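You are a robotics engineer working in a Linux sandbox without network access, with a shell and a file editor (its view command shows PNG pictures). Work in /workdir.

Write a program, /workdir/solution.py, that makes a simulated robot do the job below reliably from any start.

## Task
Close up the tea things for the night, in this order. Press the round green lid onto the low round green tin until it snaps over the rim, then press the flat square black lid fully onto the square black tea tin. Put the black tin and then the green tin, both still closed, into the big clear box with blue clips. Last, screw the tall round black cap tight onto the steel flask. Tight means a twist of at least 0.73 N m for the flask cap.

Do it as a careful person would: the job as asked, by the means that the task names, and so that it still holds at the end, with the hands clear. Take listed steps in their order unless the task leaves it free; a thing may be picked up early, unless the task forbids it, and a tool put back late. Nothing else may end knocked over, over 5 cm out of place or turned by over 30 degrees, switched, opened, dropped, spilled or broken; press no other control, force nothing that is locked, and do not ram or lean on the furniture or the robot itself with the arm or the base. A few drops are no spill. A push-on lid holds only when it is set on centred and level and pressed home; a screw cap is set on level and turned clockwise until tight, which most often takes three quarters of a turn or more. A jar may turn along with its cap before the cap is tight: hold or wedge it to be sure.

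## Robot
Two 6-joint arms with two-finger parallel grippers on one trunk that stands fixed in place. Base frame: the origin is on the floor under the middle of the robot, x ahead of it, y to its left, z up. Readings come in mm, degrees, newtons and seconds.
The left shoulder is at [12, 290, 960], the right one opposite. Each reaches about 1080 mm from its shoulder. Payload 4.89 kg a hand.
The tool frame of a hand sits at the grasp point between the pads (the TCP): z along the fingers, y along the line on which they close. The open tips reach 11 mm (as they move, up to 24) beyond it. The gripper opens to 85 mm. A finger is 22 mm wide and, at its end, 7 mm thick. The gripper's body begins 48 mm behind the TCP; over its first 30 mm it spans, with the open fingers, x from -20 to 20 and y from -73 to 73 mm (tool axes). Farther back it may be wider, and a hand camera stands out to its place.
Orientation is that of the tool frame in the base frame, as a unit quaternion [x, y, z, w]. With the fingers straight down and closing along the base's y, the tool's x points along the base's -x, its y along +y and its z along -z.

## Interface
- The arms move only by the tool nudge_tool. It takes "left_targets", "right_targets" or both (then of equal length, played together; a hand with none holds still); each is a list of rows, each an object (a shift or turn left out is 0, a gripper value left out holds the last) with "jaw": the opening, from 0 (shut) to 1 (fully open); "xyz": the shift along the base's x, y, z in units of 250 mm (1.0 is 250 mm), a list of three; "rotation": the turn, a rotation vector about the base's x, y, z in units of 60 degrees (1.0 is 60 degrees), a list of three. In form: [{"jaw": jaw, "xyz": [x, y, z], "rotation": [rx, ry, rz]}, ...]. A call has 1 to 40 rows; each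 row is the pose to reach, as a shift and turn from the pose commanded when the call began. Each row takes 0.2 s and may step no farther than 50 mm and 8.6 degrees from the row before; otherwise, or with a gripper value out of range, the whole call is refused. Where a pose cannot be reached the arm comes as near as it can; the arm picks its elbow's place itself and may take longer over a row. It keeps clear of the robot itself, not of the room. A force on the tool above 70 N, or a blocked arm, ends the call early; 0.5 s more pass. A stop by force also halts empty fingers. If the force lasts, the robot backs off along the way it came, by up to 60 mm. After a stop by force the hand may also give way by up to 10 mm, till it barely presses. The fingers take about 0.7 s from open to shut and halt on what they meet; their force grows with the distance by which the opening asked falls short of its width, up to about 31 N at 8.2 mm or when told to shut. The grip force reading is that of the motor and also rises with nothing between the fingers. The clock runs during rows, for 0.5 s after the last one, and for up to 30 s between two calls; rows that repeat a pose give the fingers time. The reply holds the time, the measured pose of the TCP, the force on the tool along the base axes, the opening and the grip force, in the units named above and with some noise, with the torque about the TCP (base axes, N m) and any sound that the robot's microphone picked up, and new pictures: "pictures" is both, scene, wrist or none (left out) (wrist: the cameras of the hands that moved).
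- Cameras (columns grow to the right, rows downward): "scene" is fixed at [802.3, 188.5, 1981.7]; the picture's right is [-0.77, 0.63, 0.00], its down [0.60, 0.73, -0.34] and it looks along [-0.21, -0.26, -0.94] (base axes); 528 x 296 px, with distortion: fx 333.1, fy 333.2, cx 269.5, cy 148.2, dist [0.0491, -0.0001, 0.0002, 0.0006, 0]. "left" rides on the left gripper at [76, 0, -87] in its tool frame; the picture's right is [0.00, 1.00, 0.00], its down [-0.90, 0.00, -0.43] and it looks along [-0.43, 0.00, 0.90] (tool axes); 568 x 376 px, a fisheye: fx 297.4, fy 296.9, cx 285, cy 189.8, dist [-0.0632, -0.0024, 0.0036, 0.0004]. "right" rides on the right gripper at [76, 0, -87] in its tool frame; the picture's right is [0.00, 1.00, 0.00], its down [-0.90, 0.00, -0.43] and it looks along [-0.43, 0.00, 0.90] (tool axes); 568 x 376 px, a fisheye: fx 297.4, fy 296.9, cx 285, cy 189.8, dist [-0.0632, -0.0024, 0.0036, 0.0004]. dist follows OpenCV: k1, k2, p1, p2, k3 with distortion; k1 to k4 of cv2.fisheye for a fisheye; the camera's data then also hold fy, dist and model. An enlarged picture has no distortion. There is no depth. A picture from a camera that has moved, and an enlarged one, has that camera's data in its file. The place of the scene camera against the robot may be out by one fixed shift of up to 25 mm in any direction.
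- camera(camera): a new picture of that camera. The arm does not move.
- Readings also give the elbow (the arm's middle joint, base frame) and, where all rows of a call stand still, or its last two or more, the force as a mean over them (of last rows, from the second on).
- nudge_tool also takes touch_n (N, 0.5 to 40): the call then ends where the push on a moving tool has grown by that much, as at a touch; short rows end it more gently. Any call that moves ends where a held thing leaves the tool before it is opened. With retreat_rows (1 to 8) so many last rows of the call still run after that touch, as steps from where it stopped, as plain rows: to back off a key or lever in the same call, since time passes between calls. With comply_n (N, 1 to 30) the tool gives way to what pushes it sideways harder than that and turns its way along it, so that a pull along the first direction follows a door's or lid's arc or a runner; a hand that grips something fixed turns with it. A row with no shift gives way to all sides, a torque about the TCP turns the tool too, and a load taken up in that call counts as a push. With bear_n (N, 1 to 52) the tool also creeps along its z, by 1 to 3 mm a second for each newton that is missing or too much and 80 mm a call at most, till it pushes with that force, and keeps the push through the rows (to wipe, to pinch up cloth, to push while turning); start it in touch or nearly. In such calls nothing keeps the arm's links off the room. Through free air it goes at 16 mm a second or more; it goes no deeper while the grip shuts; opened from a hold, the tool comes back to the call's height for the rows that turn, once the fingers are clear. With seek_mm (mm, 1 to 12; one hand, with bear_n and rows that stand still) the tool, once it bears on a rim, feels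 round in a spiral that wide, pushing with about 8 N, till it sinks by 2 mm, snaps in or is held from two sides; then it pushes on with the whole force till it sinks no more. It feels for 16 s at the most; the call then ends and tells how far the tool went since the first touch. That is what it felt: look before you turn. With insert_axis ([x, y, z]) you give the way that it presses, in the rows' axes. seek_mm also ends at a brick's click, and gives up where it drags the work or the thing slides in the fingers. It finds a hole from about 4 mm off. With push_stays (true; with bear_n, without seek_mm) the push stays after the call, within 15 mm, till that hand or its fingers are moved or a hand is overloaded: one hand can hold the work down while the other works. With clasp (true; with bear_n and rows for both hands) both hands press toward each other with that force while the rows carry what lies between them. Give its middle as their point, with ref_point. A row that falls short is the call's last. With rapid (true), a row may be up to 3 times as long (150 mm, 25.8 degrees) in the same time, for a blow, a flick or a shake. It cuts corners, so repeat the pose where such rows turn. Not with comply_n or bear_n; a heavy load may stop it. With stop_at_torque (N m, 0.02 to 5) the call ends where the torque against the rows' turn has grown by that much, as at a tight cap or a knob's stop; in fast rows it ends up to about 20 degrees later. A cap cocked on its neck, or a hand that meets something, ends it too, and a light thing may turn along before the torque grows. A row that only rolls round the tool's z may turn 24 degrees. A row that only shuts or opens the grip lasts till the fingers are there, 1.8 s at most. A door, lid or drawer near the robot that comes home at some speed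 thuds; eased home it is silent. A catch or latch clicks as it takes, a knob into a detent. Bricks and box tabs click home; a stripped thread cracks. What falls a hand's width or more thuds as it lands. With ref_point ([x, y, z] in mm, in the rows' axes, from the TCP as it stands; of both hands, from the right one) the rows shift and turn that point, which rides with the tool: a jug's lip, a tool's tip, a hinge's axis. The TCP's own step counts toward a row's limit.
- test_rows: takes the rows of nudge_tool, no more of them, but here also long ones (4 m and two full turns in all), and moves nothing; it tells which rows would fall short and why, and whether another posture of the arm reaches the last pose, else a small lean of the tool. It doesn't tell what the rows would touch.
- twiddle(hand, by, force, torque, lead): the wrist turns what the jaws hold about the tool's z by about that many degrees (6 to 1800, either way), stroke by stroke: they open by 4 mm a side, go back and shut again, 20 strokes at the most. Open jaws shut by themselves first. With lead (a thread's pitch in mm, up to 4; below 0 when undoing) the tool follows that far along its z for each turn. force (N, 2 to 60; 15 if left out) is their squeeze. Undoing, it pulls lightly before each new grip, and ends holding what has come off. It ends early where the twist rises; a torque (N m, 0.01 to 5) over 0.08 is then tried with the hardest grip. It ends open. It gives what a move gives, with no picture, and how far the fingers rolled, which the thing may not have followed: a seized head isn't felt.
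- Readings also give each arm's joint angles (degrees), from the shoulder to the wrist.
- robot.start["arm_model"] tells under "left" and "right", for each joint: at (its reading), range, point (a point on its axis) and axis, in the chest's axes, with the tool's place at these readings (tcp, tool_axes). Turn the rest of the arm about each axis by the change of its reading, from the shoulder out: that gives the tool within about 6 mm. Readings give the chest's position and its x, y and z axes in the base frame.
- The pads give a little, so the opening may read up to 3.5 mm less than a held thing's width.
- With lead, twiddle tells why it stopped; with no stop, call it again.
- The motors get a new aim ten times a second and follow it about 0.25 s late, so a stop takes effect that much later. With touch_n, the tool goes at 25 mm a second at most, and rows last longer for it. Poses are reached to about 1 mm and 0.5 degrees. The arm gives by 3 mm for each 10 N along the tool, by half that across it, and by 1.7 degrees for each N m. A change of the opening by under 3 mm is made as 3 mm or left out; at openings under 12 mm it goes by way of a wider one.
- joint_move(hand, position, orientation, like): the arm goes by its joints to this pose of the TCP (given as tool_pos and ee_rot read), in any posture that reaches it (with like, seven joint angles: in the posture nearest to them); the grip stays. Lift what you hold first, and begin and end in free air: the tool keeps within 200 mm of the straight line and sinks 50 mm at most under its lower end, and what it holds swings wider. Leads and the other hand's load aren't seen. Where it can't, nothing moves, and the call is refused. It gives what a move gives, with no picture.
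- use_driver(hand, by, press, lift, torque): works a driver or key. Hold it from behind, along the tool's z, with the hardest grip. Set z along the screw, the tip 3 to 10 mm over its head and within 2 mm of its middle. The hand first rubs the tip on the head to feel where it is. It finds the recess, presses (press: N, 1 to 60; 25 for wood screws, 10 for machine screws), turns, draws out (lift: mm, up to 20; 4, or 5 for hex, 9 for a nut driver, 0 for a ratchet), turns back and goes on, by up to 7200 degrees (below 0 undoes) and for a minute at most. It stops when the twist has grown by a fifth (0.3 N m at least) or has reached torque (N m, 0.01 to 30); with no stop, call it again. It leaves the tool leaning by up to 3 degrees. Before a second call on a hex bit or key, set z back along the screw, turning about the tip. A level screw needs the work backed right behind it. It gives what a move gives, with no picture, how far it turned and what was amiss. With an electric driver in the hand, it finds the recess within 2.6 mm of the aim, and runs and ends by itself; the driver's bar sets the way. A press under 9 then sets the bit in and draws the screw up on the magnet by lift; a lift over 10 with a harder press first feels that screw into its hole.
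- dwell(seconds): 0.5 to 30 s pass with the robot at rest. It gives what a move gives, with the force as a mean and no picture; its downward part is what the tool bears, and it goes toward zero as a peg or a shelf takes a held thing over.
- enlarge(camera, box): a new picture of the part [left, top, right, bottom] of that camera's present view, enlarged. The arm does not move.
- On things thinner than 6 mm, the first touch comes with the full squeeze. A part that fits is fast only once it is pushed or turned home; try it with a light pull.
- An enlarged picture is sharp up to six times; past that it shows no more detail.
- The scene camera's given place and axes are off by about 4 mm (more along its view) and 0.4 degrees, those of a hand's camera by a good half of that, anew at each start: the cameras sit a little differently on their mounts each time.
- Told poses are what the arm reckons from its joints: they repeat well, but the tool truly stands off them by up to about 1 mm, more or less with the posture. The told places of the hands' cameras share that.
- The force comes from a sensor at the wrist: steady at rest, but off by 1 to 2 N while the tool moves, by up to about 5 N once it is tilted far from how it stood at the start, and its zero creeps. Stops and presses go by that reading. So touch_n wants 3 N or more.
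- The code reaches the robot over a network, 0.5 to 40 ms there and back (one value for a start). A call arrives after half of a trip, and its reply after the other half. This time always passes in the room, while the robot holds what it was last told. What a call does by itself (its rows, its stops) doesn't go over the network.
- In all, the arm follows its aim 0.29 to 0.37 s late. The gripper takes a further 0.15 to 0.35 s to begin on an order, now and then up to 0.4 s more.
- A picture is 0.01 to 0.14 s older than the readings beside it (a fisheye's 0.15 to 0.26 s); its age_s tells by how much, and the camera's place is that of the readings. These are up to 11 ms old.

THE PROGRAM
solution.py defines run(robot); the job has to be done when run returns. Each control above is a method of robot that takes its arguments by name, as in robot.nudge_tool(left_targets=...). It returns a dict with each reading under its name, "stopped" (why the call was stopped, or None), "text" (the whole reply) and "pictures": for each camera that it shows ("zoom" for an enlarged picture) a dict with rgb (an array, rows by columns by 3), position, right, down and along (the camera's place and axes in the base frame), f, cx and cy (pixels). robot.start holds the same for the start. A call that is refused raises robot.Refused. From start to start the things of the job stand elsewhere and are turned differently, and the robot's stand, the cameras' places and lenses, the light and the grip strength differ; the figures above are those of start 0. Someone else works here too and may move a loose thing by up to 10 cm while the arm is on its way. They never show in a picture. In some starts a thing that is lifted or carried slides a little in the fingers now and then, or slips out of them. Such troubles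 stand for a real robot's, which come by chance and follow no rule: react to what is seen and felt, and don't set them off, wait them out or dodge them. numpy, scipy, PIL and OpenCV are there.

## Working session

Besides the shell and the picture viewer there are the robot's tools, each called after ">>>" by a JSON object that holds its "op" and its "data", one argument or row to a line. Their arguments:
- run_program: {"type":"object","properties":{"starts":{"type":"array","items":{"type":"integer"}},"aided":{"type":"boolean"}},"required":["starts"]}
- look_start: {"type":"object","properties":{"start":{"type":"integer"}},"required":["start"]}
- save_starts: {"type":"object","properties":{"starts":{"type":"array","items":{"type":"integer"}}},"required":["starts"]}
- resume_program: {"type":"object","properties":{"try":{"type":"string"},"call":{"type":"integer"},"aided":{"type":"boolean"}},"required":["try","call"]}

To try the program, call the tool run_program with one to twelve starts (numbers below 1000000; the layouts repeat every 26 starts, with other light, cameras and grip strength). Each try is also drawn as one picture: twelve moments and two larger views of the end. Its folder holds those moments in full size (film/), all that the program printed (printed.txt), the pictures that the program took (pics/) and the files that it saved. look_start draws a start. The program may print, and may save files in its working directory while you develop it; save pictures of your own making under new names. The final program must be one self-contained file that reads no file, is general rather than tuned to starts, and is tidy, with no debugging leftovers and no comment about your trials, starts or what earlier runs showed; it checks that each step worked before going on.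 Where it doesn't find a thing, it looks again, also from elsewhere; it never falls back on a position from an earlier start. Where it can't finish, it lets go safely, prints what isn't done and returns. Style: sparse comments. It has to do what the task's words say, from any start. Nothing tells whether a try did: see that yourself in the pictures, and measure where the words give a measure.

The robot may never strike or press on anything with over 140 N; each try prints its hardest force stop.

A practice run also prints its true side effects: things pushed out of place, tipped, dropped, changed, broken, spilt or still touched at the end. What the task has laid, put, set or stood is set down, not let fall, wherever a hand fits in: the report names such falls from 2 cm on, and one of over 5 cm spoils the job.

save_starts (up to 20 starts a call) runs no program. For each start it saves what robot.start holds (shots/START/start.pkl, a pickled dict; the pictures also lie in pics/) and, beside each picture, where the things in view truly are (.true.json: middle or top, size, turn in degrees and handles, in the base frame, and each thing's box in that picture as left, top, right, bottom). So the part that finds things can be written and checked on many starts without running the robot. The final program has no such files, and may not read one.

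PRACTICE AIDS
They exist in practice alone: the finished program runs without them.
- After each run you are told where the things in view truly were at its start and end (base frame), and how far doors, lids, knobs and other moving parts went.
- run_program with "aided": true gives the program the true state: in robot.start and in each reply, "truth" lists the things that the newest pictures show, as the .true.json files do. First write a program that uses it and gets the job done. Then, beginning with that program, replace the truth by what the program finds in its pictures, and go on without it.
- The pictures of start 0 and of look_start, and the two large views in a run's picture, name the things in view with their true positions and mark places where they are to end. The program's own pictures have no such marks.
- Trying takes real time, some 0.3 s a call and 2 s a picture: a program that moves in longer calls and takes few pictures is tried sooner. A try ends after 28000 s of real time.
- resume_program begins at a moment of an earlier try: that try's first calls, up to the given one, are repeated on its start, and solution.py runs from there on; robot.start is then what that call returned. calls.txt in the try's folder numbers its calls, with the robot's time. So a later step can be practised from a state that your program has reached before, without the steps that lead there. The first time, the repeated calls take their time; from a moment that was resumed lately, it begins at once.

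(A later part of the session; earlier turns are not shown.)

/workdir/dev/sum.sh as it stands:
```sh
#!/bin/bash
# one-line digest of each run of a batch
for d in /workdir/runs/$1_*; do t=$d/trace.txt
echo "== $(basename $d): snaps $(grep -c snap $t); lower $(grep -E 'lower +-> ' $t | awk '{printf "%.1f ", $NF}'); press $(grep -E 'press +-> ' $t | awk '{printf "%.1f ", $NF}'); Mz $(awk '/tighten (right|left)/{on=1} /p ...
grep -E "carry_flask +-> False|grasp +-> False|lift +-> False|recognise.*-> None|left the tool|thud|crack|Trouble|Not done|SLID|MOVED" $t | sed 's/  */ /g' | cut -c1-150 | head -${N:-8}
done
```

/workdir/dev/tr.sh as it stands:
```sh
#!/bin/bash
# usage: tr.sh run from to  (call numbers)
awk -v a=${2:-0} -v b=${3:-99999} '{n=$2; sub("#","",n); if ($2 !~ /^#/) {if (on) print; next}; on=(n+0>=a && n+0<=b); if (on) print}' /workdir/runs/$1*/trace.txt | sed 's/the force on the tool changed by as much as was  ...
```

```bash
cd /workdir; dev/sum.sh 031; W=200 dev/tr.sh 031_start123 183 262 | grep -v "fit box"
```

```text
== 031_start112: snaps 2; lower 0.6 2.9 -1.3 0.7 7.2 2.7 ; press -0.7 -0.4 ; Mz 1.07
 366.3 #159 recognise View box -> None
 451.0 #199 carry_flask -> False
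== 031_start113: snaps 2; lower 1.0 1.6 0.1 7.3 2.5 ; press -0.5 0.0 ; Mz 1.0
 133.2 #61 SLID black lid [-0.0, 0.0, 3.7] tilt 0.0
 135.5 #63 SLID black lid [0.0, -0.0, -3.7] tilt 0.0
== 031_start114: snaps 2; lower 0.9 1.4 1.0 7.2 4.5 ; press -0.1 -0.2 0.6 ; Mz 1.08
 88.5 #37 . left [411.2, 23.6, 983.9, -31.6, 0.6, 0.0] w26.3 g1.5 F[-0.3, -0.1, -0.2] Mz0.0 thud row 7 (left hand): the held thing left the tool
Trouble: the left arm was stopped in row 7 (left hand): the held thing left the tool; the commanded pose is now the measured one.
== 031_start115: snaps 2; lower 0.9 14.7 14.7 14.5 14.9 14.8 14.4 14.9 1.8 0.4 7.0 3.9 ; press -0.2 0.2 ; Mz 1.03
 136.6 #60 SLID black lid [0.0, -0.0, 3.3] tilt 0.0
== 031_start116: snaps 2; lower 1.1 1.7 0.5 7.1 2.6 ; press -0.3 1.3 ; Mz 1.12
== 031_start117: snaps 2; lower 0.5 1.6 0.5 7.0 3.6 ; press -0.7 1.1 ; Mz 1.11
 134.7 #61 SLID black lid [-0.0, -0.0, 5.6] tilt 0.0
 291.9 #125 recognise View box -> None
== 031_start118: snaps 2; lower 1.1 1.6 0.4 7.0 4.4 ; press -0.5 -0.4 ; Mz 1.06
== 031_start119: snaps 2; lower 0.8 1.1 -1.5 7.1 4.6 ; press -0.2 -0.6 ; Mz 1.07
== 031_start120: snaps 2; lower 1.3 1.3 0.9 6.8 2.6 ; press 0.3 2.0 ; Mz 0.97
 242.1 #104 recognise View box -> None
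== 031_start121: snaps 2; lower 0.9 1.4 0.5 7.1 4.5 ; press -0.8 0.9 ; Mz 1.0
== 031_start122: snaps 2; lower 1.0 12.1 11.2 4.5 -2.0 -1.9 0.3 7.2 2.5 ; press -0.8 -0.3 -0.5 ; Mz 1.11
 134.8 #63 SLID black lid [0.0, -0.0, 5.4] tilt 0.0
 141.8 #65 SLID black lid [0.0, -0.0, 6.4] tilt 0.0
Trouble: nudge_tool was refused: row 1 steps farther than a row can; nothing moved.
 272.4 #130 SLID black lid [0.0, -0.0, 3.3] tilt 0.0
 381.5 #171 SLID black tin [-1.9, 0.0, 3.3] tilt 2.2
== 031_start123: snaps 2; lower 0.8 1.5 0.4 7.3 19.2 18.9 19.0 19.0 19.0 19.1 19.0 19.1 19.0 -4.0 24.6 24.5 24.6 24.7 24.7 24.7 24.5 24.7 26.5 1.5 ; press -0.5 -0.1 ; Mz 
 411.1 #195 . right [601.6, -26.6, 1188.7, 164.3, 0.2, 0.3] w4.4 g2.0 F[0.3, -0.5, -0.5] Mz0.0 thud, thud row 15 (right hand): the held thing left the
Trouble: the right arm was stopped in row 15 (right hand): the held thing left the tool; the commanded pose is now the measured one.
Trouble: the cap does not go onto the flask.
 605.2 #297 SLID cap [0.0, 0.0, 4.3] tilt 0.0
Trouble: the cap does not go onto the flask.
 795.4 #401 SLID cap [0.0, 0.0, 5.9] tilt 0.0
Not done: screwing the cap onto the flask, putting the flask back.
 381.7 #183 . left [660.0, 21.0, 1045.2, -23.2, 76.0, 0.9] w75.2 g32.5 F[0.0, -0.8, -2.8] Mz0.02 row 12: TOUCH
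 381.7 #183 renew_grip left
 383.6 #184 . left [659.9, 20.7, 1045.2, -23.1, 75.8, 0.7] w84.7 g0.1 F[0.2, -0.6, -0.7] Mz-0.01 
 387.5 #186 . left [659.9, 21.0, 1045.3, -22.8, 75.9, 0.5] w75.2 g32.5 F[0.4, -0.2, -0.2] Mz0.01 
 387.5 #186 carry_flask -> True
 387.5 #186 take right cap 0 [660.0, 20.0, 0.0, 183.9, 0.0, 0.0]
 387.5 #186 grip_from_above right cap 0 [660.0, 20.0, 0.0, 183.9, 0.0, 0.0]
 394.8 #189 . pic36 right at [543.2, -119.5, 954.9, 179.4, -23.8, 0.1] 
 394.8 #189 . fit cap [598.58, -120.45, 894.38, -0.0] q1.00
 394.8 #189 recognise View cap False -> cap(598.6,-120.4,y-0.0,f850.0)
 394.8 #189 grasp right cap [598.6, -120.4, 880.0, 135.0, 0.0, 0.0] 39 4
 402.8 #192 . right [598.8, -120.0, 879.9, 134.7, 0.1, 0.3] w85.1 g0.1 F[0.0, 0.0, 0.5] Mz0.01 
 405.2 #193 . right [598.8, -119.9, 879.9, 134.7, 0.0, 0.3] w74.5 g33.1 F[-0.3, 0.1, 0.5] Mz0.02 
 405.2 #193 grasp -> True
 405.2 #193 lift right cap 30
 407.3 #194 lift -> True
 407.3 #194 set_on right flask 8 [660.0, 20.0, 0.0, 183.9, 0.0, 0.0]
 411.1 #195 . right [601.6, -26.6, 1188.7, 164.3, 0.2, 0.3] w4.4 g2.0 F[0.3, -0.5, -0.5] Mz0.0 thud, thud row 15: the held thing left the tool
Trouble: the right arm was stopped in row 15: the held thing left the tool; the commanded pose is now the measured one.
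 411.1 #195 make_safe 
 412.9 #196 . left [659.9, 20.7, 1045.3, -22.7, 75.8, 0.4] w84.7 g0.0 F[-0.6, -0.3, -0.2] Mz0.0 
 417.7 #198 . right [601.6, -26.5, 1188.8, 164.4, 0.1, 0.2] w85.1 g0.0 F[0.0, 0.4, -0.1] Mz0.0 
 431.2 #201 survey (box,cap,flask)
 434.3 #203 . pic37 right at [429.7, -230.2, 1299.9, 0.0, 0.1, -0.1] 
 437.1 #205 . pic38 right at [679.6, -209.8, 1299.7, -0.1, 15.2, 0.0] 
 446.3 #208 . pic39 right at [789.5, -120.4, 1339.5, 164.6, -34.8, -0.2] 
 456.7 #212 . pic40 left at [429.8, 230.0, 1300.0, 0.0, 0.2, 0.0] 
 459.5 #214 . pic41 left at [679.9, 210.2, 1299.8, 0.0, 15.1, -0.1] 
 468.7 #217 . pic42 left at [790.0, 120.0, 1340.0, -165.0, -34.9, -0.1] 
 468.7 #217 identify (View,View,View,View,View,View) (box,cap,flask) 0.40 -> {flask(661.0,21.0,y0.0,f850.0), cap(607.0,-180.0,y0.0,f850.0), box(649.0,-354.0,y0.0,f850.0)}
 468.7 #217 cap_flask 
 468.7 #217 capping (left) -> (left,left,flask(661.0,21.0,y0.0,f850.0),None)
 468.7 #217 hold_flask left
 481.7 #220 . pic43 left at [685.4, 10.8, 1207.2, -22.6, 0.1, -0.1] 
 481.7 #220 . fit flask [661.22, 20.32, 1128.97, -0.0] q0.97
 481.7 #220 recognise View flask False -> flask(661.2,20.3,y0.0,f850.0)
 485.9 #222 . pic44 left at [575.8, 55.7, 1045.0, -22.4, 75.9, -0.4] 
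 485.9 #222 . fit flask [662.29, 20.33, 1129.0, 0.0] q0.76
 485.9 #222 grasp left flask [659.4, 21.1, 1045.0, -22.5, 76.0, 0.0] 90.00 3
 497.2 #228 . left [658.7, 21.0, 1045.0, -23.2, 76.0, 0.9] w84.7 g0.0 F[-0.9, -0.8, -0.6] Mz0.09 
 498.9 #229 . left [658.8, 21.4, 1045.2, -23.4, 76.2, 1.1] w75.2 g32.4 F[-0.4, -0.2, -0.3] Mz0.07 
 498.9 #229 grasp -> True
 498.9 #229 capping (left) (left) -> (left,left,flask(661.2,20.3,y0.0,f850.0),None)
 498.9 #229 move_flask left flask(661.2,20.3,y0.0,f850.0)
 498.9 #229 take right cap 0 [661.2, 20.3, 0.0, 183.9, 0.0, 0.0]
 498.9 #229 grip_from_above right cap 0 [661.2, 20.3, 0.0, 183.9, 0.0, 0.0]
 504.7 #231 . pic45 right at [610.2, -193.7, 1012.9, -74.9, -0.1, -0.1] 
 504.7 #231 . fit cap [603.89, -180.61, 894.42, 0.0] q0.78
 504.7 #231 recognise View cap False -> cap(603.9,-180.6,y0.0,f850.0)
 504.7 #231 grasp right cap [603.9, -180.6, 880.0, -75.0, 0.0, 0.0] 39 4
 510.6 #234 . right [604.2, -180.7, 879.9, -74.9, 0.2, -0.0] w85.1 g0.1 F[-0.3, -0.1, 0.6] Mz0.02 
 512.2 #235 . right [604.2, -180.7, 880.2, -74.9, 0.2, -0.1] w74.9 g33.1 F[0.1, 0.0, 0.3] Mz0.01 
 512.2 #235 grasp -> True
 512.2 #235 lift right cap 30
 514.4 #236 lift -> True
 514.4 #236 set_on right flask 8 [661.2, 20.3, 0.0, 183.9, 0.0, 0.0]
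 526.2 #239 . pic46 right at [603.9, 19.6, 1228.7, 179.9, 0.3, 0.1] 
 526.2 #239 . fit cap [4.06, 0.0, 0.0, -0.02] q0.38
 526.2 #239 . fit cap [6.53, -2.8, -0.95, 0.04] q0.65
 526.2 #239 . fit cap [7.48, -2.08, -3.15, 0.07] q0.70
 526.2 #239 . fit flask [661.2, 19.74, 1128.95, -0.0] q1.00
 526.2 #239 recognise View flask False -> flask(661.2,19.7,y0.0,f850.0)
 526.2 #239 hover right cap(661.2,19.7,y0.0,f1111.0) flask [661.2, 20.3, 0.0, 183.9, 0.0, 0.0]
 528.6 #241 . pic47 right at [661.3, 19.8, 1174.5, 179.9, 0.2, 0.1] 
 528.6 #241 . fit cap [3.67, 0.0, 0.0, -0.01] q0.42
 528.6 #241 . fit cap [6.2, -3.18, -0.7, 0.01] q0.74
 528.6 #241 . fit cap [6.95, -2.5, -2.51, -0.01] q0.74
 530.4 #242 hover -> [661.0, 19.8, 1141.2, 180.1, 0.2, -0.1]
 530.4 #242 lower right [661.0, 19.8, 1141.2, 180.1, 0.2, -0.1]
 531.7 #243 . right [661.5, 19.7, 1160.9, 179.9, 0.2, 0.1] w74.9 g33.2 F[0.3, 0.7, 0.0] Mz0.0 
 533.1 #244 . right [661.3, 19.7, 1160.4, 179.9, 0.2, 0.0] w74.9 g32.6 F[0.9, 0.2, 1.0] Mz0.01 row 5: TOUCH
 533.1 #244 lower -> 19.20
 533.1 #245 . pic48 right at [661.3, 19.7, 1160.4, 179.9, 0.2, 0.0] 
 533.1 #245 . fit cap [3.87, 0.0, 0.0, -0.0] q0.34
 533.1 #245 . fit cap [6.15, -3.29, -0.15, -0.0] q0.75
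 533.1 #245 . fit cap [7.04, -2.38, -2.43, 0.01] q0.75
 534.9 #246 lower right [662.3, 19.8, 1141.2, 180.1, 0.2, -0.1]
 541.5 #251 . right [662.3, 19.5, 1160.1, 180.2, 0.1, -0.2] w74.9 g32.8 F[0.5, 0.6, 0.4] Mz0.02 row 8: TOUCH
 541.5 #251 lower -> 18.90
 541.5 #252 . pic49 right at [662.3, 19.5, 1160.1, 180.2, 0.1, -0.2] 
 541.5 #252 . fit cap [3.47, 0.0, 0.0, -0.02] q0.37
 541.5 #252 . fit cap [6.18, -3.28, -0.85, 0.02] q0.76
 541.5 #252 . fit cap [6.88, -2.54, -2.66, 0.02] q0.76
 543.2 #253 lower right [659.7, 19.8, 1141.2, 180.1, 0.2, -0.1]
 549.5 #258 . right [659.3, 19.8, 1160.2, 180.2, 0.1, -0.1] w74.9 g33.5 F[0.6, 0.2, 1.0] Mz0.0 row 7: TOUCH
 549.5 #258 lower -> 19.00
 549.5 #259 . pic50 right at [659.3, 19.8, 1160.2, 180.2, 0.1, -0.1] 
 549.5 #259 . fit cap [3.65, 0.0, -0.0, -0.03] q0.38
 549.5 #259 . fit cap [6.2, -3.08, -0.77, -0.01] q0.75
 549.5 #259 . fit cap [6.8, -2.4, -2.36, 0.01] q0.76
 551.2 #260 lower right [661.0, 18.5, 1141.2, 180.1, 0.2, -0.1]
```

```bash
cd /workdir; W=200 dev/tr.sh 031_start122 68 81; echo; W=200 dev/tr.sh 031_start114 29 38
```

```text
 147.7 #70 . left [861.8, 119.8, 992.9, -155.8, 0.1, 0.3] w81.6 g25.2 F[-0.4, -0.2, 0.4] Mz0.02 
 150.3 #71 . left [861.9, 120.0, 985.4, -155.8, 0.2, 0.3] w81.6 g24.1 F[-0.3, -0.6, 0.3] Mz0.0 row 10: TOUCH
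 150.3 #71 lower -> 12.06
 150.3 #72 . pic17 left at [861.9, 120.0, 985.4, -155.8, 0.2, 0.3] 
 150.3 #72 . fit black lid [2.66, 0.0, -0.0, -0.03] q0.33
 150.3 #72 . fit black lid [10.73, -0.0, -0.0, 0.36] q0.57
 150.3 #72 . fit black lid [15.29, 0.0, 0.0, -0.33] q0.52
 151.8 #73 lower left [863.1, 120.1, 972.2, -155.8, 0.1, 0.4]
 158.3 #78 . left [863.2, 120.3, 983.4, -155.8, 0.2, 0.3] w81.6 g24.6 F[-0.4, -0.1, 0.7] Mz0.01 row 9: TOUCH
 158.3 #78 lower -> 11.17
 158.3 #79 . pic18 left at [863.2, 120.3, 983.4, -155.8, 0.2, 0.3] 
 158.3 #79 . fit black lid [4.6, 0.0, 0.0, -0.08] q0.34
 158.3 #79 . fit black lid [7.1, -0.91, 4.61, 0.07] q0.63
 158.3 #79 . fit black lid [10.95, 2.43, -4.69, 0.45] q0.83
 158.3 #79 . fit black lid [13.14, 1.31, -0.59, 0.27] q0.74
 159.9 #80 lower left [860.0, 123.2, 972.2, 114.2, -4.6, 0.4]
Trouble: nudge_tool was refused: row 1 steps farther than a row can; nothing moved.
 159.9 #80 make_safe 
 159.9 #80 set_down left black lid(700.6,319.2,y-0.3,f850.0)
 159.9 #80 hover left black lid(700.6,319.2,y-0.3,f850.0)

 82.0 #34 . left [400.5, 8.9, 863.5, -30.0, -0.1, -0.1] w85.3 g0.1 F[0.0, 0.3, 0.2] Mz0.0 
 84.4 #35 . left [400.5, 9.1, 863.9, -30.0, -0.0, 0.0] w79.2 g28.9 F[0.0, -0.1, 2.8] Mz0.01 
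 84.4 #35 grasp -> True
 84.4 #35 lift left green lid 30
 86.4 #36 lift -> True
 86.4 #36 fetch -> left
 86.4 #36 set_on left green tin 5 [400.8, 8.8, 893.2, -29.9, -0.0, 0.1]
 88.5 #37 . left [411.2, 23.6, 983.9, -31.6, 0.6, 0.0] w26.3 g1.5 F[-0.3, -0.1, -0.2] Mz0.0 thud row 7: the held thing left the tool
Trouble: the left arm was stopped in row 7: the held thing left the tool; the commanded pose is now the measured one.
 88.5 #37 make_safe 
 91.0 #38 . left [411.7, 23.4, 983.7, -31.6, 0.5, -0.1] w85.3 g0.1 F[-0.2, 0.2, 0.1] Mz0.02 
```

View /workdir/runs/031_start123/film.png

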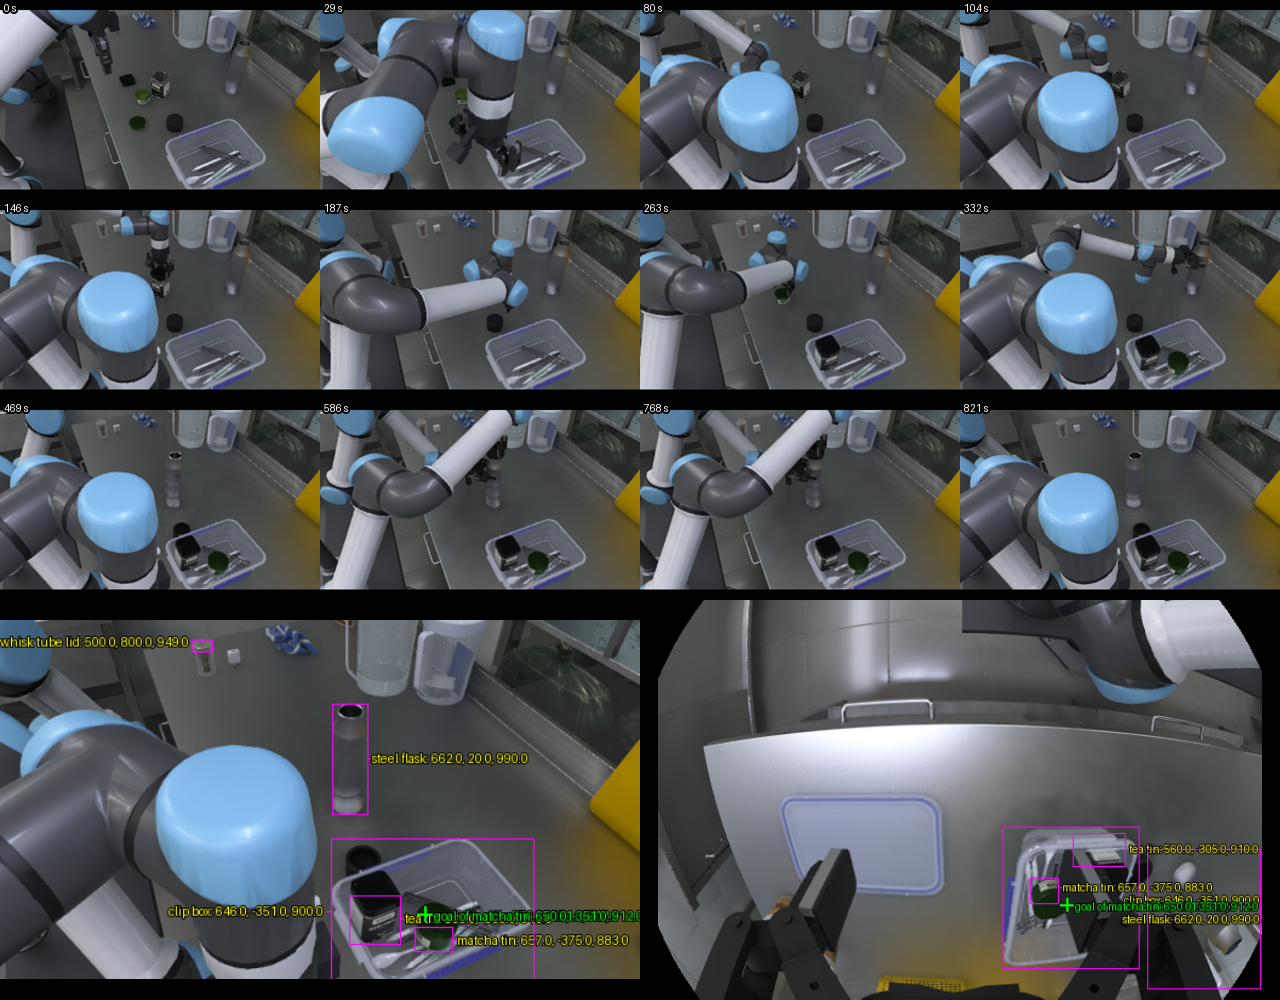

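```bash
cd /workdir; wc -l src/*.py; cat src/70_job.py
```

```text
   37 src/00_head.py
  123 src/10_things.py
  230 src/20_arm.py
   87 src/30_robot.py
  253 src/40_vision.py
  272 src/50_plans.py
  193 src/60_sight.py
  470 src/70_job.py
 1665 total


# ---------------------------------------------------------------- the job

TIGHT, TIGHT_ENOUGH = 0.95, 0.83
FLASK_BORNE = 2.8
ATTEMPTS = 5
PROBES = 1.3 * np.array([(0, 0), (-1, 0), (1, 0), (0, 1), (0, -1), (-1, 1), (1, -1), (1, 1), (-1, -1)])


class Job(Rig):

    def __init__(self, robot):
        super().__init__(robot)
        self.loose = set(KINDS) - {kind for kind in KINDS if kind.startswith("closed")}
        self.handled = set()
        self.flask_home, self.flask_hand = None, None

    # -- gripping and letting go

    def back_off(self, hand, distance):
        self.body.follow(hand, [backed(self.body.aim[hand], distance)], 18)

    def let_go(self, hand):
        self.holds.pop(hand, None)
        self.body.jaws(hand, OPEN)
        self.body.aim[hand] = self.body.pose(hand)

    def grasp(self, hand, name, grip, run_up, force):
        """From `run_up` away, move in on a thing and grip it; tells whether it is between the pads."""
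        body, thing, start = self.body, self.things[name], backed(grip, run_up)
        self.go(hand, start)
        body.settle(hand, start)
        body.feel(hand, (grip - start)[:3], force)
        short = np.linalg.norm(body.pose(hand)[:3] - grip[:3])
        if short < 2.5 and abs(body.jaws(hand, 0) - 2 * thing.body.half_y) < 3:
            return True
        self.let_go(hand)
        self.back_off(hand, run_up - short)
        return False

    def lift(self, hand, name, height):
        """Raise a gripped thing; tells whether it came along."""
        thing = self.things[name]
        self.holds[hand] = Hold(name, thing, self.body.pose(hand))
        self.handled.add(name)
        try:
            self.body.follow(hand, [raised(self.body.aim[hand], height)], 10)
        except Trouble:
            self.let_go(hand)
            self.back_off(hand, SIDE_RUN_UP if name == "flask" else 25)
            return False
        del self.things[name]
        return True

    def grip_from_above(self, hand, name, pitch, near=None):
        under = [n for n, t in self.things.items() if n != "box" and t.beside(self.things[name].xy) < 0]
        for _ in range(3):
            grip = self.access(hand, grips(self.things[name], pitch), self.things[name], under, near)
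            self.locate(hand, name, raised(grip, 70))
            thing = self.things[name]
            grip = self.access(hand, grips(thing, pitch), thing, under, self.body.aim[hand])
            if self.grasp(hand, name, grip, KINDS[thing.kind].depth + 12, 4):
                return
        raise Trouble(f"the {name} can't be gripped")

    def take(self, hand, name, pitch, near=None):
        for _ in range(4):
            self.grip_from_above(hand, name, pitch, near)
            if self.lift(hand, name, self.world.run_up(self.things[name]) + 15):
                return
        raise Trouble(f"the {name} keeps slipping out of the fingers")

    def hover(self, hand, goal, onto=None, near=None):
        """Bring the held thing over its goal; gives the pose that stands it there."""
        hold, run_up = self.holds[hand], self.world.run_up(goal)
        pose = self.access(hand, hold.placings(goal), goal, [onto], self.body.aim[hand] if near is None else near)
        self.go(hand, raised(pose, run_up))
        self.look(hand)
        pose = self.access(hand, hold.placings(goal), goal, [onto], pose)
        self.go(hand, raised(pose, run_up))
        return pose

    def lower(self, hand, pose):
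        """Come down on a pose from above it; gives how far above it the hand was stopped."""
        body = self.body
        body.settle(hand, np.r_[pose[:2], body.aim[hand][2], pose[3:]])
        for height, step in ((20, 5.0), (-12, 1.1)):
            drop = body.aim[hand][2] - pose[2] - height
            if drop > 5 and body.feel(hand, -drop * UP, 4, step):
                return body.pose(hand)[2] - pose[2]
        return -np.inf

    def leave(self, hand, foot=None):
        """Let go of the held thing where it stands, and draw back clear of it."""
        hold = self.holds[hand]
        thing = hold.thing(self.body.pose(hand))
        self.things[hold.name] = thing = thing if foot is None else replace(thing, foot=foot)
        self.let_go(hand)
        rise = KINDS[thing.kind].depth + max(self.world.run_up(thing) - thing.body.height, 0) + 20
        self.back_off(hand, SIDE_RUN_UP if hold.name == "flask" else rise)

    def set_down(self, hand, spot):
        if not -8 < self.lower(hand, self.hover(hand, spot)) < 20:
            self.back_off(hand, 25)
            raise Trouble(f"the {spot.kind} does not come to stand on the bench")
        self.leave(hand, BENCH)

    def fetch(self, name, goal, onto=None):
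        """Take a thing with the hand that can bring it to the goal. Where no grip serves both ends,
        set it down on the way first, or else stand the flask aside."""
        for _ in range(4):
            _, hand, pitch = self.world.carry(name, goal, onto)
            if hand is not None:
                self.park(other(hand))
                self.take(hand, name, pitch)
                return hand
            spot = self.world.relay(name, goal, onto)
            if spot is not None:
                self.move(name, spot)
            else:
                self.stand_flask_aside(name, goal, onto)
        raise Trouble(f"the {name} can't be brought to its place")

    def move(self, name, spot):
        if spot is None:
            raise Trouble(f"there is no better place for the {name}")
        self.set_down(self.fetch(name, spot), spot)

    def set_on(self, hand, vessel, above, near=None):
        """Bring the held cover down onto its vessel until it snaps or is at most `above` its seat.
        Where it catches on the rim, try a little to each side."""
        body, hold, snaps = self.body, self.holds[hand], self.body.snaps
        goal = seat(self.things[vessel], COVERS[vessel])
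        self.locate(hand, vessel, raised(self.access(hand, hold.placings(goal), goal, [vessel], near), 90))
        goal = seat(self.things[vessel], COVERS[vessel])
        pose = self.hover(hand, goal, vessel, near)
        for aside in PROBES:
            if any(aside):
                body.follow(hand, [raised(body.aim[hand], 4)], 10)
                pose = self.access(hand, hold.placings(goal), goal, [vessel], pose)
            proud = self.lower(hand, pose + np.r_[turn2(pose[3]) @ aside, 0, 0, 0, 0])
            if proud > above:
                self.look(hand)
                proud = hold.thing(body.pose(hand)).foot - goal.foot
            if body.snaps > snaps or -6 < proud <= above:
                return
            if proud < 0:
                break
        self.back_off(hand, 35)
        raise Trouble(f"the {COVERS[vessel]} does not go onto the {vessel}")

    def press(self, hand, name):
        """Press the middle of a thing's top with the shut fingers; gives how much higher it is than expected."""
        body, thing = self.body, self.things[name]
        options = [self.world.access(hand, presses(thing, pitch), thing, [name], near=body.aim[hand])
                   for pitch in PITCHES]
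        room, pose = max(options, key=lambda option: option[0] - abs(option[1][4]))
        if room < LEAST_ROOM:
            raise Trouble(f"the {hand} hand has no room to press on the {name}")
        self.go(hand, raised(pose, 20))
        body.jaws(hand, 0)
        body.feel(hand, -26 * UP, 4, 2.5)
        if body.pose(hand)[2] - pose[2] < 6:
            body.feel(hand, -24 * UP, 24, 1.5)
        proud = body.pose(hand)[2] - pose[2]
        self.back_off(hand, 20)
        body.jaws(hand, OPEN)
        return proud

    def approach(self, name):
        """Find a thing's exact place with a hand that gets at it; gives that hand."""
        hand = self.world.carry(name, self.things[name])[1] or "left"
        self.park(other(hand))
        self.locate(hand, name)
        return hand

    # -- the tins

    def upturned(self, lid):
        """A lid that has been handled may have fallen upside down; then the fingertips sink into it."""
        return lid in self.handled and lid in self.things and self.press(self.approach(lid), lid) < -6

    def turn_over(self, lid):
        if self.world.turnover(lid)[0] < LEAST_ROOM:
            self.move(lid, self.world.elsewhere(lid, lambda world: world.turnover(lid)[0] > LEAST_ROOM + 1))
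        hand = self.world.turnover(lid)[1]
        self.park(other(hand))
        self.locate(hand, lid)
        room, _, grip, rest = self.world.turnover(lid, [hand])
        if room < LEAST_ROOM - 2 or not self.grasp(hand, lid, grip, TURN_RISE, 4):
            raise Trouble(f"the {lid} can't be turned over")
        self.body.follow(hand, [raised(grip, 55), raised(rest, 25)], 14)
        self.body.feel(hand, -25 * UP, 3, 2.0)
        self.let_go(hand)
        self.back_off(hand, TURN_RISE)

    def close_tin(self, tin):
        lid, snaps = COVERS[tin], self.body.snaps
        for _ in range(3):
            if self.upturned(lid):
                self.turn_over(lid)
                continue
            if lid in self.things:
                hand = self.lay_lid(tin)
                self.locate(hand, tin, raised(self.body.aim[hand], 40))
            else:
                hand = self.approach(tin)
            proud = self.press(hand, tin)
            if abs(proud) <= (6 if self.body.snaps > snaps else 3):
                self.loose.discard(lid)
                return
            self.take_lid_off(tin, max(proud, 0))
        raise Trouble(f"the {lid} does not go home")

    def take_lid_off(self, tin, proud):
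        """Lay a lid that sits crooked back on the bench, where it comes to lie level."""
        lid, self.things[tin] = COVERS[tin], replace(self.things[tin], kind=tin)
        home = seat(self.things[tin], lid)
        self.things[lid] = replace(home, foot=home.foot + proud)
        self.move(lid, self.world.elsewhere(lid, lambda world: world.carry(lid, home, tin)[0] >= 2 * FAIR_ROOM))

    def lay_lid(self, tin):
        """Set a tin's lid on it and push it down; gives the hand that did."""
        lid, snaps = COVERS[tin], self.body.snaps
        hand = self.fetch(lid, seat(self.things[tin], lid), tin)
        self.set_on(hand, tin, 5, self.body.aim[hand])
        if self.body.snaps == snaps:
            self.body.feel(hand, -10 * UP, 10, 1.2)
        self.leave(hand)
        self.things[tin] = closed(self.things[tin])
        del self.things[lid]
        return hand

    def stow_tin(self, tin):
        if self.floor is None:
            hand = min(HANDS, key=lambda h: np.linalg.norm(self.things["box"].xy - shoulder(h)))
            self.park(other(hand))
            self.study_box(hand)
        place = self.world.box_spot(tin, self.floor)
        hand = self.fetch(tin, self.world.in_box(tin, place))
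        goal = self.world.in_box(tin, place)
        pose = self.access(hand, self.holds[hand].placings(goal), goal, [], self.body.aim[hand])
        self.go(hand, raised(pose, self.world.run_up(goal) + 30))
        self.follow_box(self.look(hand, "box"))
        goal = self.world.in_box(tin, place)
        above = self.lower(hand, self.hover(hand, goal))
        if not -8 < above < 20:
            self.back_off(hand, self.world.run_up(goal) - max(above, -10))
            self.floor = None
            raise Trouble(f"the {tin} does not come to stand in the box")
        self.leave(hand)
        self.locate(hand, "box", self.body.aim[hand])
        self.locate(hand, tin, self.body.aim[hand])
        if not self.world.boxed(self.things[tin]):
            raise Trouble(f"the {tin} is not in the box")
        self.loose.discard(tin)

    # -- the flask

    def hold_flask(self, hand):
        self.park(other(hand))
        for _ in range(3):
            flask = self.things["flask"]
            grip = self.access(hand, side_grips(flask), flask, ["flask"])
            self.locate(hand, "flask", raised(grip, 150))
            flask = self.things["flask"]
            grip = self.access(hand, side_grips(flask), flask, ["flask"])
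            self.go(hand, backed(grip, SIDE_RUN_UP))
            seen, quality = refine([self.look(hand)], flask, (4, 2, 1.2))
            across = turn2(grip[3])[:, 1] @ (seen.xy - flask.xy)
            if quality > 0.4 and abs(across) < 3 and self.grasp(hand, "flask", grip, SIDE_RUN_UP, 3):
                self.flask_hand, self.flask_home = self.flask_hand or hand, self.flask_home or flask
                return
        raise Trouble("the flask can't be gripped")

    def carry_flask(self, hand, grip):
        """Carry the gripped flask just above the bench, in short legs, until the hand is over this grip
        or no longer bears its weight, and stand it. Tells whether it hung free all the way."""
        body = self.body
        empty = body.weight(hand)
        if not self.lift(hand, "flask", 18):
            return False
        legs = list(sampled(self.way(hand, np.r_[grip[:2], body.aim[hand][2], grip[3:]], 40), 22)[1:])
        while (hanging := body.weight(hand) - empty > FLASK_BORNE) and legs:
            body.follow(hand, [legs.pop(0)], 14)
        if hanging and not body.feel(hand, -30 * UP, 4, 2.0):
            raise Trouble("the flask does not come to stand on the bench")
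        if hanging:
            self.things["flask"] = replace(self.holds[hand].thing(body.pose(hand)), foot=BENCH)
            self.renew_grip(hand)
        else:
            self.leave(hand, BENCH)
        return hanging

    def renew_grip(self, hand):
        """Let the flask settle, and grip it again at the usual height."""
        self.let_go(hand)
        aim = self.body.aim[hand]
        self.body.follow(hand, [np.r_[aim[:2], BENCH + FLASK_GRIP, aim[3:]]], 10)
        if abs(self.body.jaws(hand, 0) - 2 * self.things["flask"].body.half_y) > 3:
            raise Trouble("the flask is not between the pads")

    def move_flask(self, hand, spot, choose_grip=None):
        """Bring the flask to a spot, and end up holding it there."""
        for _ in range(10):
            if self.body.width(hand) > OPEN - 2:
                self.hold_flask(hand)
            if np.linalg.norm(spot.xy - self.things["flask"].xy) < 10:
                return
            grip = choose_grip() if choose_grip else self.world.changed("flask", spot).flask_access(hand)[1]
            if self.carry_flask(hand, grip):
                return
        raise Trouble("the flask keeps slipping in the fingers")

    def release_flask(self, hand):
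        if self.body.width(hand) < OPEN - 2:
            self.let_go(hand)
            self.back_off(hand, SIDE_RUN_UP)

    def stand_flask_aside(self, name, goal, onto):
        """Move the flask to where it lets a hand get at a thing and at its goal."""
        hand = self.flask_hand or max(HANDS, key=lambda h: self.world.flask_access(h)[0])

        def serves(world):
            return (world.flask_access(hand)[0] >= FAIR_ROOM and world.in_reach(self.things[name], [name])
                    and world.in_reach(goal, [name, onto]))

        spot = None if serves(self.world) else self.world.elsewhere("flask", serves)
        if spot is None:
            raise Trouble(f"the {name} can't be brought to its place")
        self.move_flask(hand, spot)
        self.release_flask(hand)

    def cap_flask(self):
        plan = self.world.capping([self.flask_hand] if self.flask_hand else HANDS)
        carrier, holder, turner = plan.carrier, plan.holder, other(plan.holder)
        if plan.cap_spot:
            self.move("cap", plan.cap_spot)
        self.hold_flask(carrier)
        spot = self.world.capping([carrier], [holder]).flask_spot
        self.move_flask(carrier, spot)
        if carrier != holder:
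            self.release_flask(carrier)
            self.hold_flask(holder)
        wound = make_pose(spot.xy, 0, stroke_limits(turner, spot.xy)[0])
        if "cap" in self.things:
            self.take(turner, "cap", 0, wound)
            self.set_on(turner, "flask", 8, wound)
        else:
            self.grip_from_above(turner, "flask", 0, wound)
        self.tighten(turner)
        self.back_off(turner, 45)
        self.park(turner)
        if carrier != holder:
            self.release_flask(holder)

    def tighten(self, hand):
        """Turn the gripped cap clockwise, stroke by stroke, until it is tight."""
        body = self.body
        axis = self.holds[hand].thing(body.pose(hand)).xy if hand in self.holds else body.pose(hand)[:2]
        high, low = stroke_limits(hand, axis)
        idle = body.readings[f"{hand}_moment"][2]

        def turn(angles, **options):
            at = body.aim[hand]
            poses = [np.r_[axis + turn2(-a) @ (at[:2] - axis), at[2], at[3] - a, at[4:]] for a in angles]
            return body.play(hand, poses, **options)

        def make_room(angle):
            if body.aim[hand][3] - low < angle:
                self.let_go(hand)
                pose = make_pose(axis, grips(self.things["flask"], 0)[0, 2], high)
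                body.follow(hand, [pose])
                body.settle(hand, pose)
                if abs(body.jaws(hand, 0) - 2 * KINDS["cap"].body.half_y) > 3:
                    raise Trouble("the cap is not between the pads")

        def binds():
            angles = np.arange(4, min(body.aim[hand][3] - low, 100), 4)
            return turn(angles, bear_n=5, stop_at_torque=0.25)["stopped"]

        if hand in self.holds:
            start = body.aim[hand][3]
            if binds():
                turn(np.arange(-4, body.aim[hand][3] - start - 12, -4))
                self.back_off(hand, 35)
                raise Trouble("the cap binds before it is down")
            del self.holds[hand]
            self.things["flask"] = closed(self.things["flask"])
            self.loose.discard("cap")
        for _ in range(10):
            make_room(25)
            if binds():
                break
        most, twists = 0.0, 0
        while most < TIGHT and twists < 26:
            make_room(3)
            most, twists = max(most, turn([1.5, 3, 3])[f"{hand}_moment"][2] - idle), twists + 1
        self.let_go(hand)
        if most < TIGHT_ENOUGH:
            self.back_off(hand, 45)
            raise Trouble(f"the cap is only as tight as {most:.2f} N m")

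    def put_flask_back(self):
        hand, home = self.flask_hand, replace(self.flask_home, kind="closed flask")

        def unturning_grip():
            spin = wrap(self.body.aim[hand][3] + home.yaw - self.things["flask"].yaw)
            poses = side_grips(home)
            return self.access(hand, poses[np.argsort(np.abs(poses[:, 3] - spin))[:5]], home, ["flask"])

        if np.linalg.norm(home.xy - self.things["flask"].xy) > 15:
            if self.body.width(hand) < OPEN - 2:
                self.renew_grip(hand)
            self.move_flask(hand, home, unturning_grip)
        self.release_flask(hand)

    # -- the whole

    def make_safe(self):
        """Set down what is held, open the hands and bring them clear."""
        for hand in HANDS:
            hold = self.holds.get(hand)
            if hold is not None and self.body.width(hand) > 60:
                if hold.name == "flask":
                    self.body.feel(hand, -100 * UP, 4, 2.5)
                    self.leave(hand, BENCH)
                else:
                    origin = replace(hold.origin, foot=BENCH)
                    spots = [origin] + self.world.changed(hold.name, origin).free_spots(hold.name, 45)[:40]
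                    roomy = [self.world.access(hand, hold.placings(s), s, [])[0] >= LEAST_ROOM for s in spots]
                    self.set_down(hand, spots[np.argmax(roomy)])
            elif self.body.width(hand) < OPEN - 2:
                self.let_go(hand)
                self.back_off(hand, SIDE_RUN_UP if self.body.aim[hand][4] > 60 else 50)
        for hand in sorted(HANDS, key=lambda h: -self.body.aim[h][2]):
            self.park(hand)

    def perform(self, step):
        """Do a step; after trouble, take stock and try again."""
        for attempt in range(ATTEMPTS):
            try:
                if attempt or self.world.fence is None:
                    self.make_safe()
                    self.survey(sorted(self.loose))
                    if self.world.fence is None:
                        self.world.mark_out()
                step()
                return True
            except Trouble as trouble:
                print(f"Trouble: {trouble}.")
        return False


def run(robot):
    job = Job(robot)
    steps = [("closing the green tin", lambda: job.close_tin("green tin")),
             ("closing the black tin", lambda: job.close_tin("black tin")),
             ("putting the black tin into the box", lambda: job.stow_tin("black tin")),
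             ("putting the green tin into the box", lambda: job.stow_tin("green tin")),
             ("screwing the cap onto the flask", job.cap_flask),
             ("putting the flask back", job.put_flask_back)]
    while steps and job.perform(steps[0][1]):
        del steps[0]
    try:
        job.make_safe()
    except Trouble as trouble:
        print(f"The hands may not be clear: {trouble}.")
    print("Not done: " + ", ".join(text for text, _ in steps) + "." if steps else "Done.")
```

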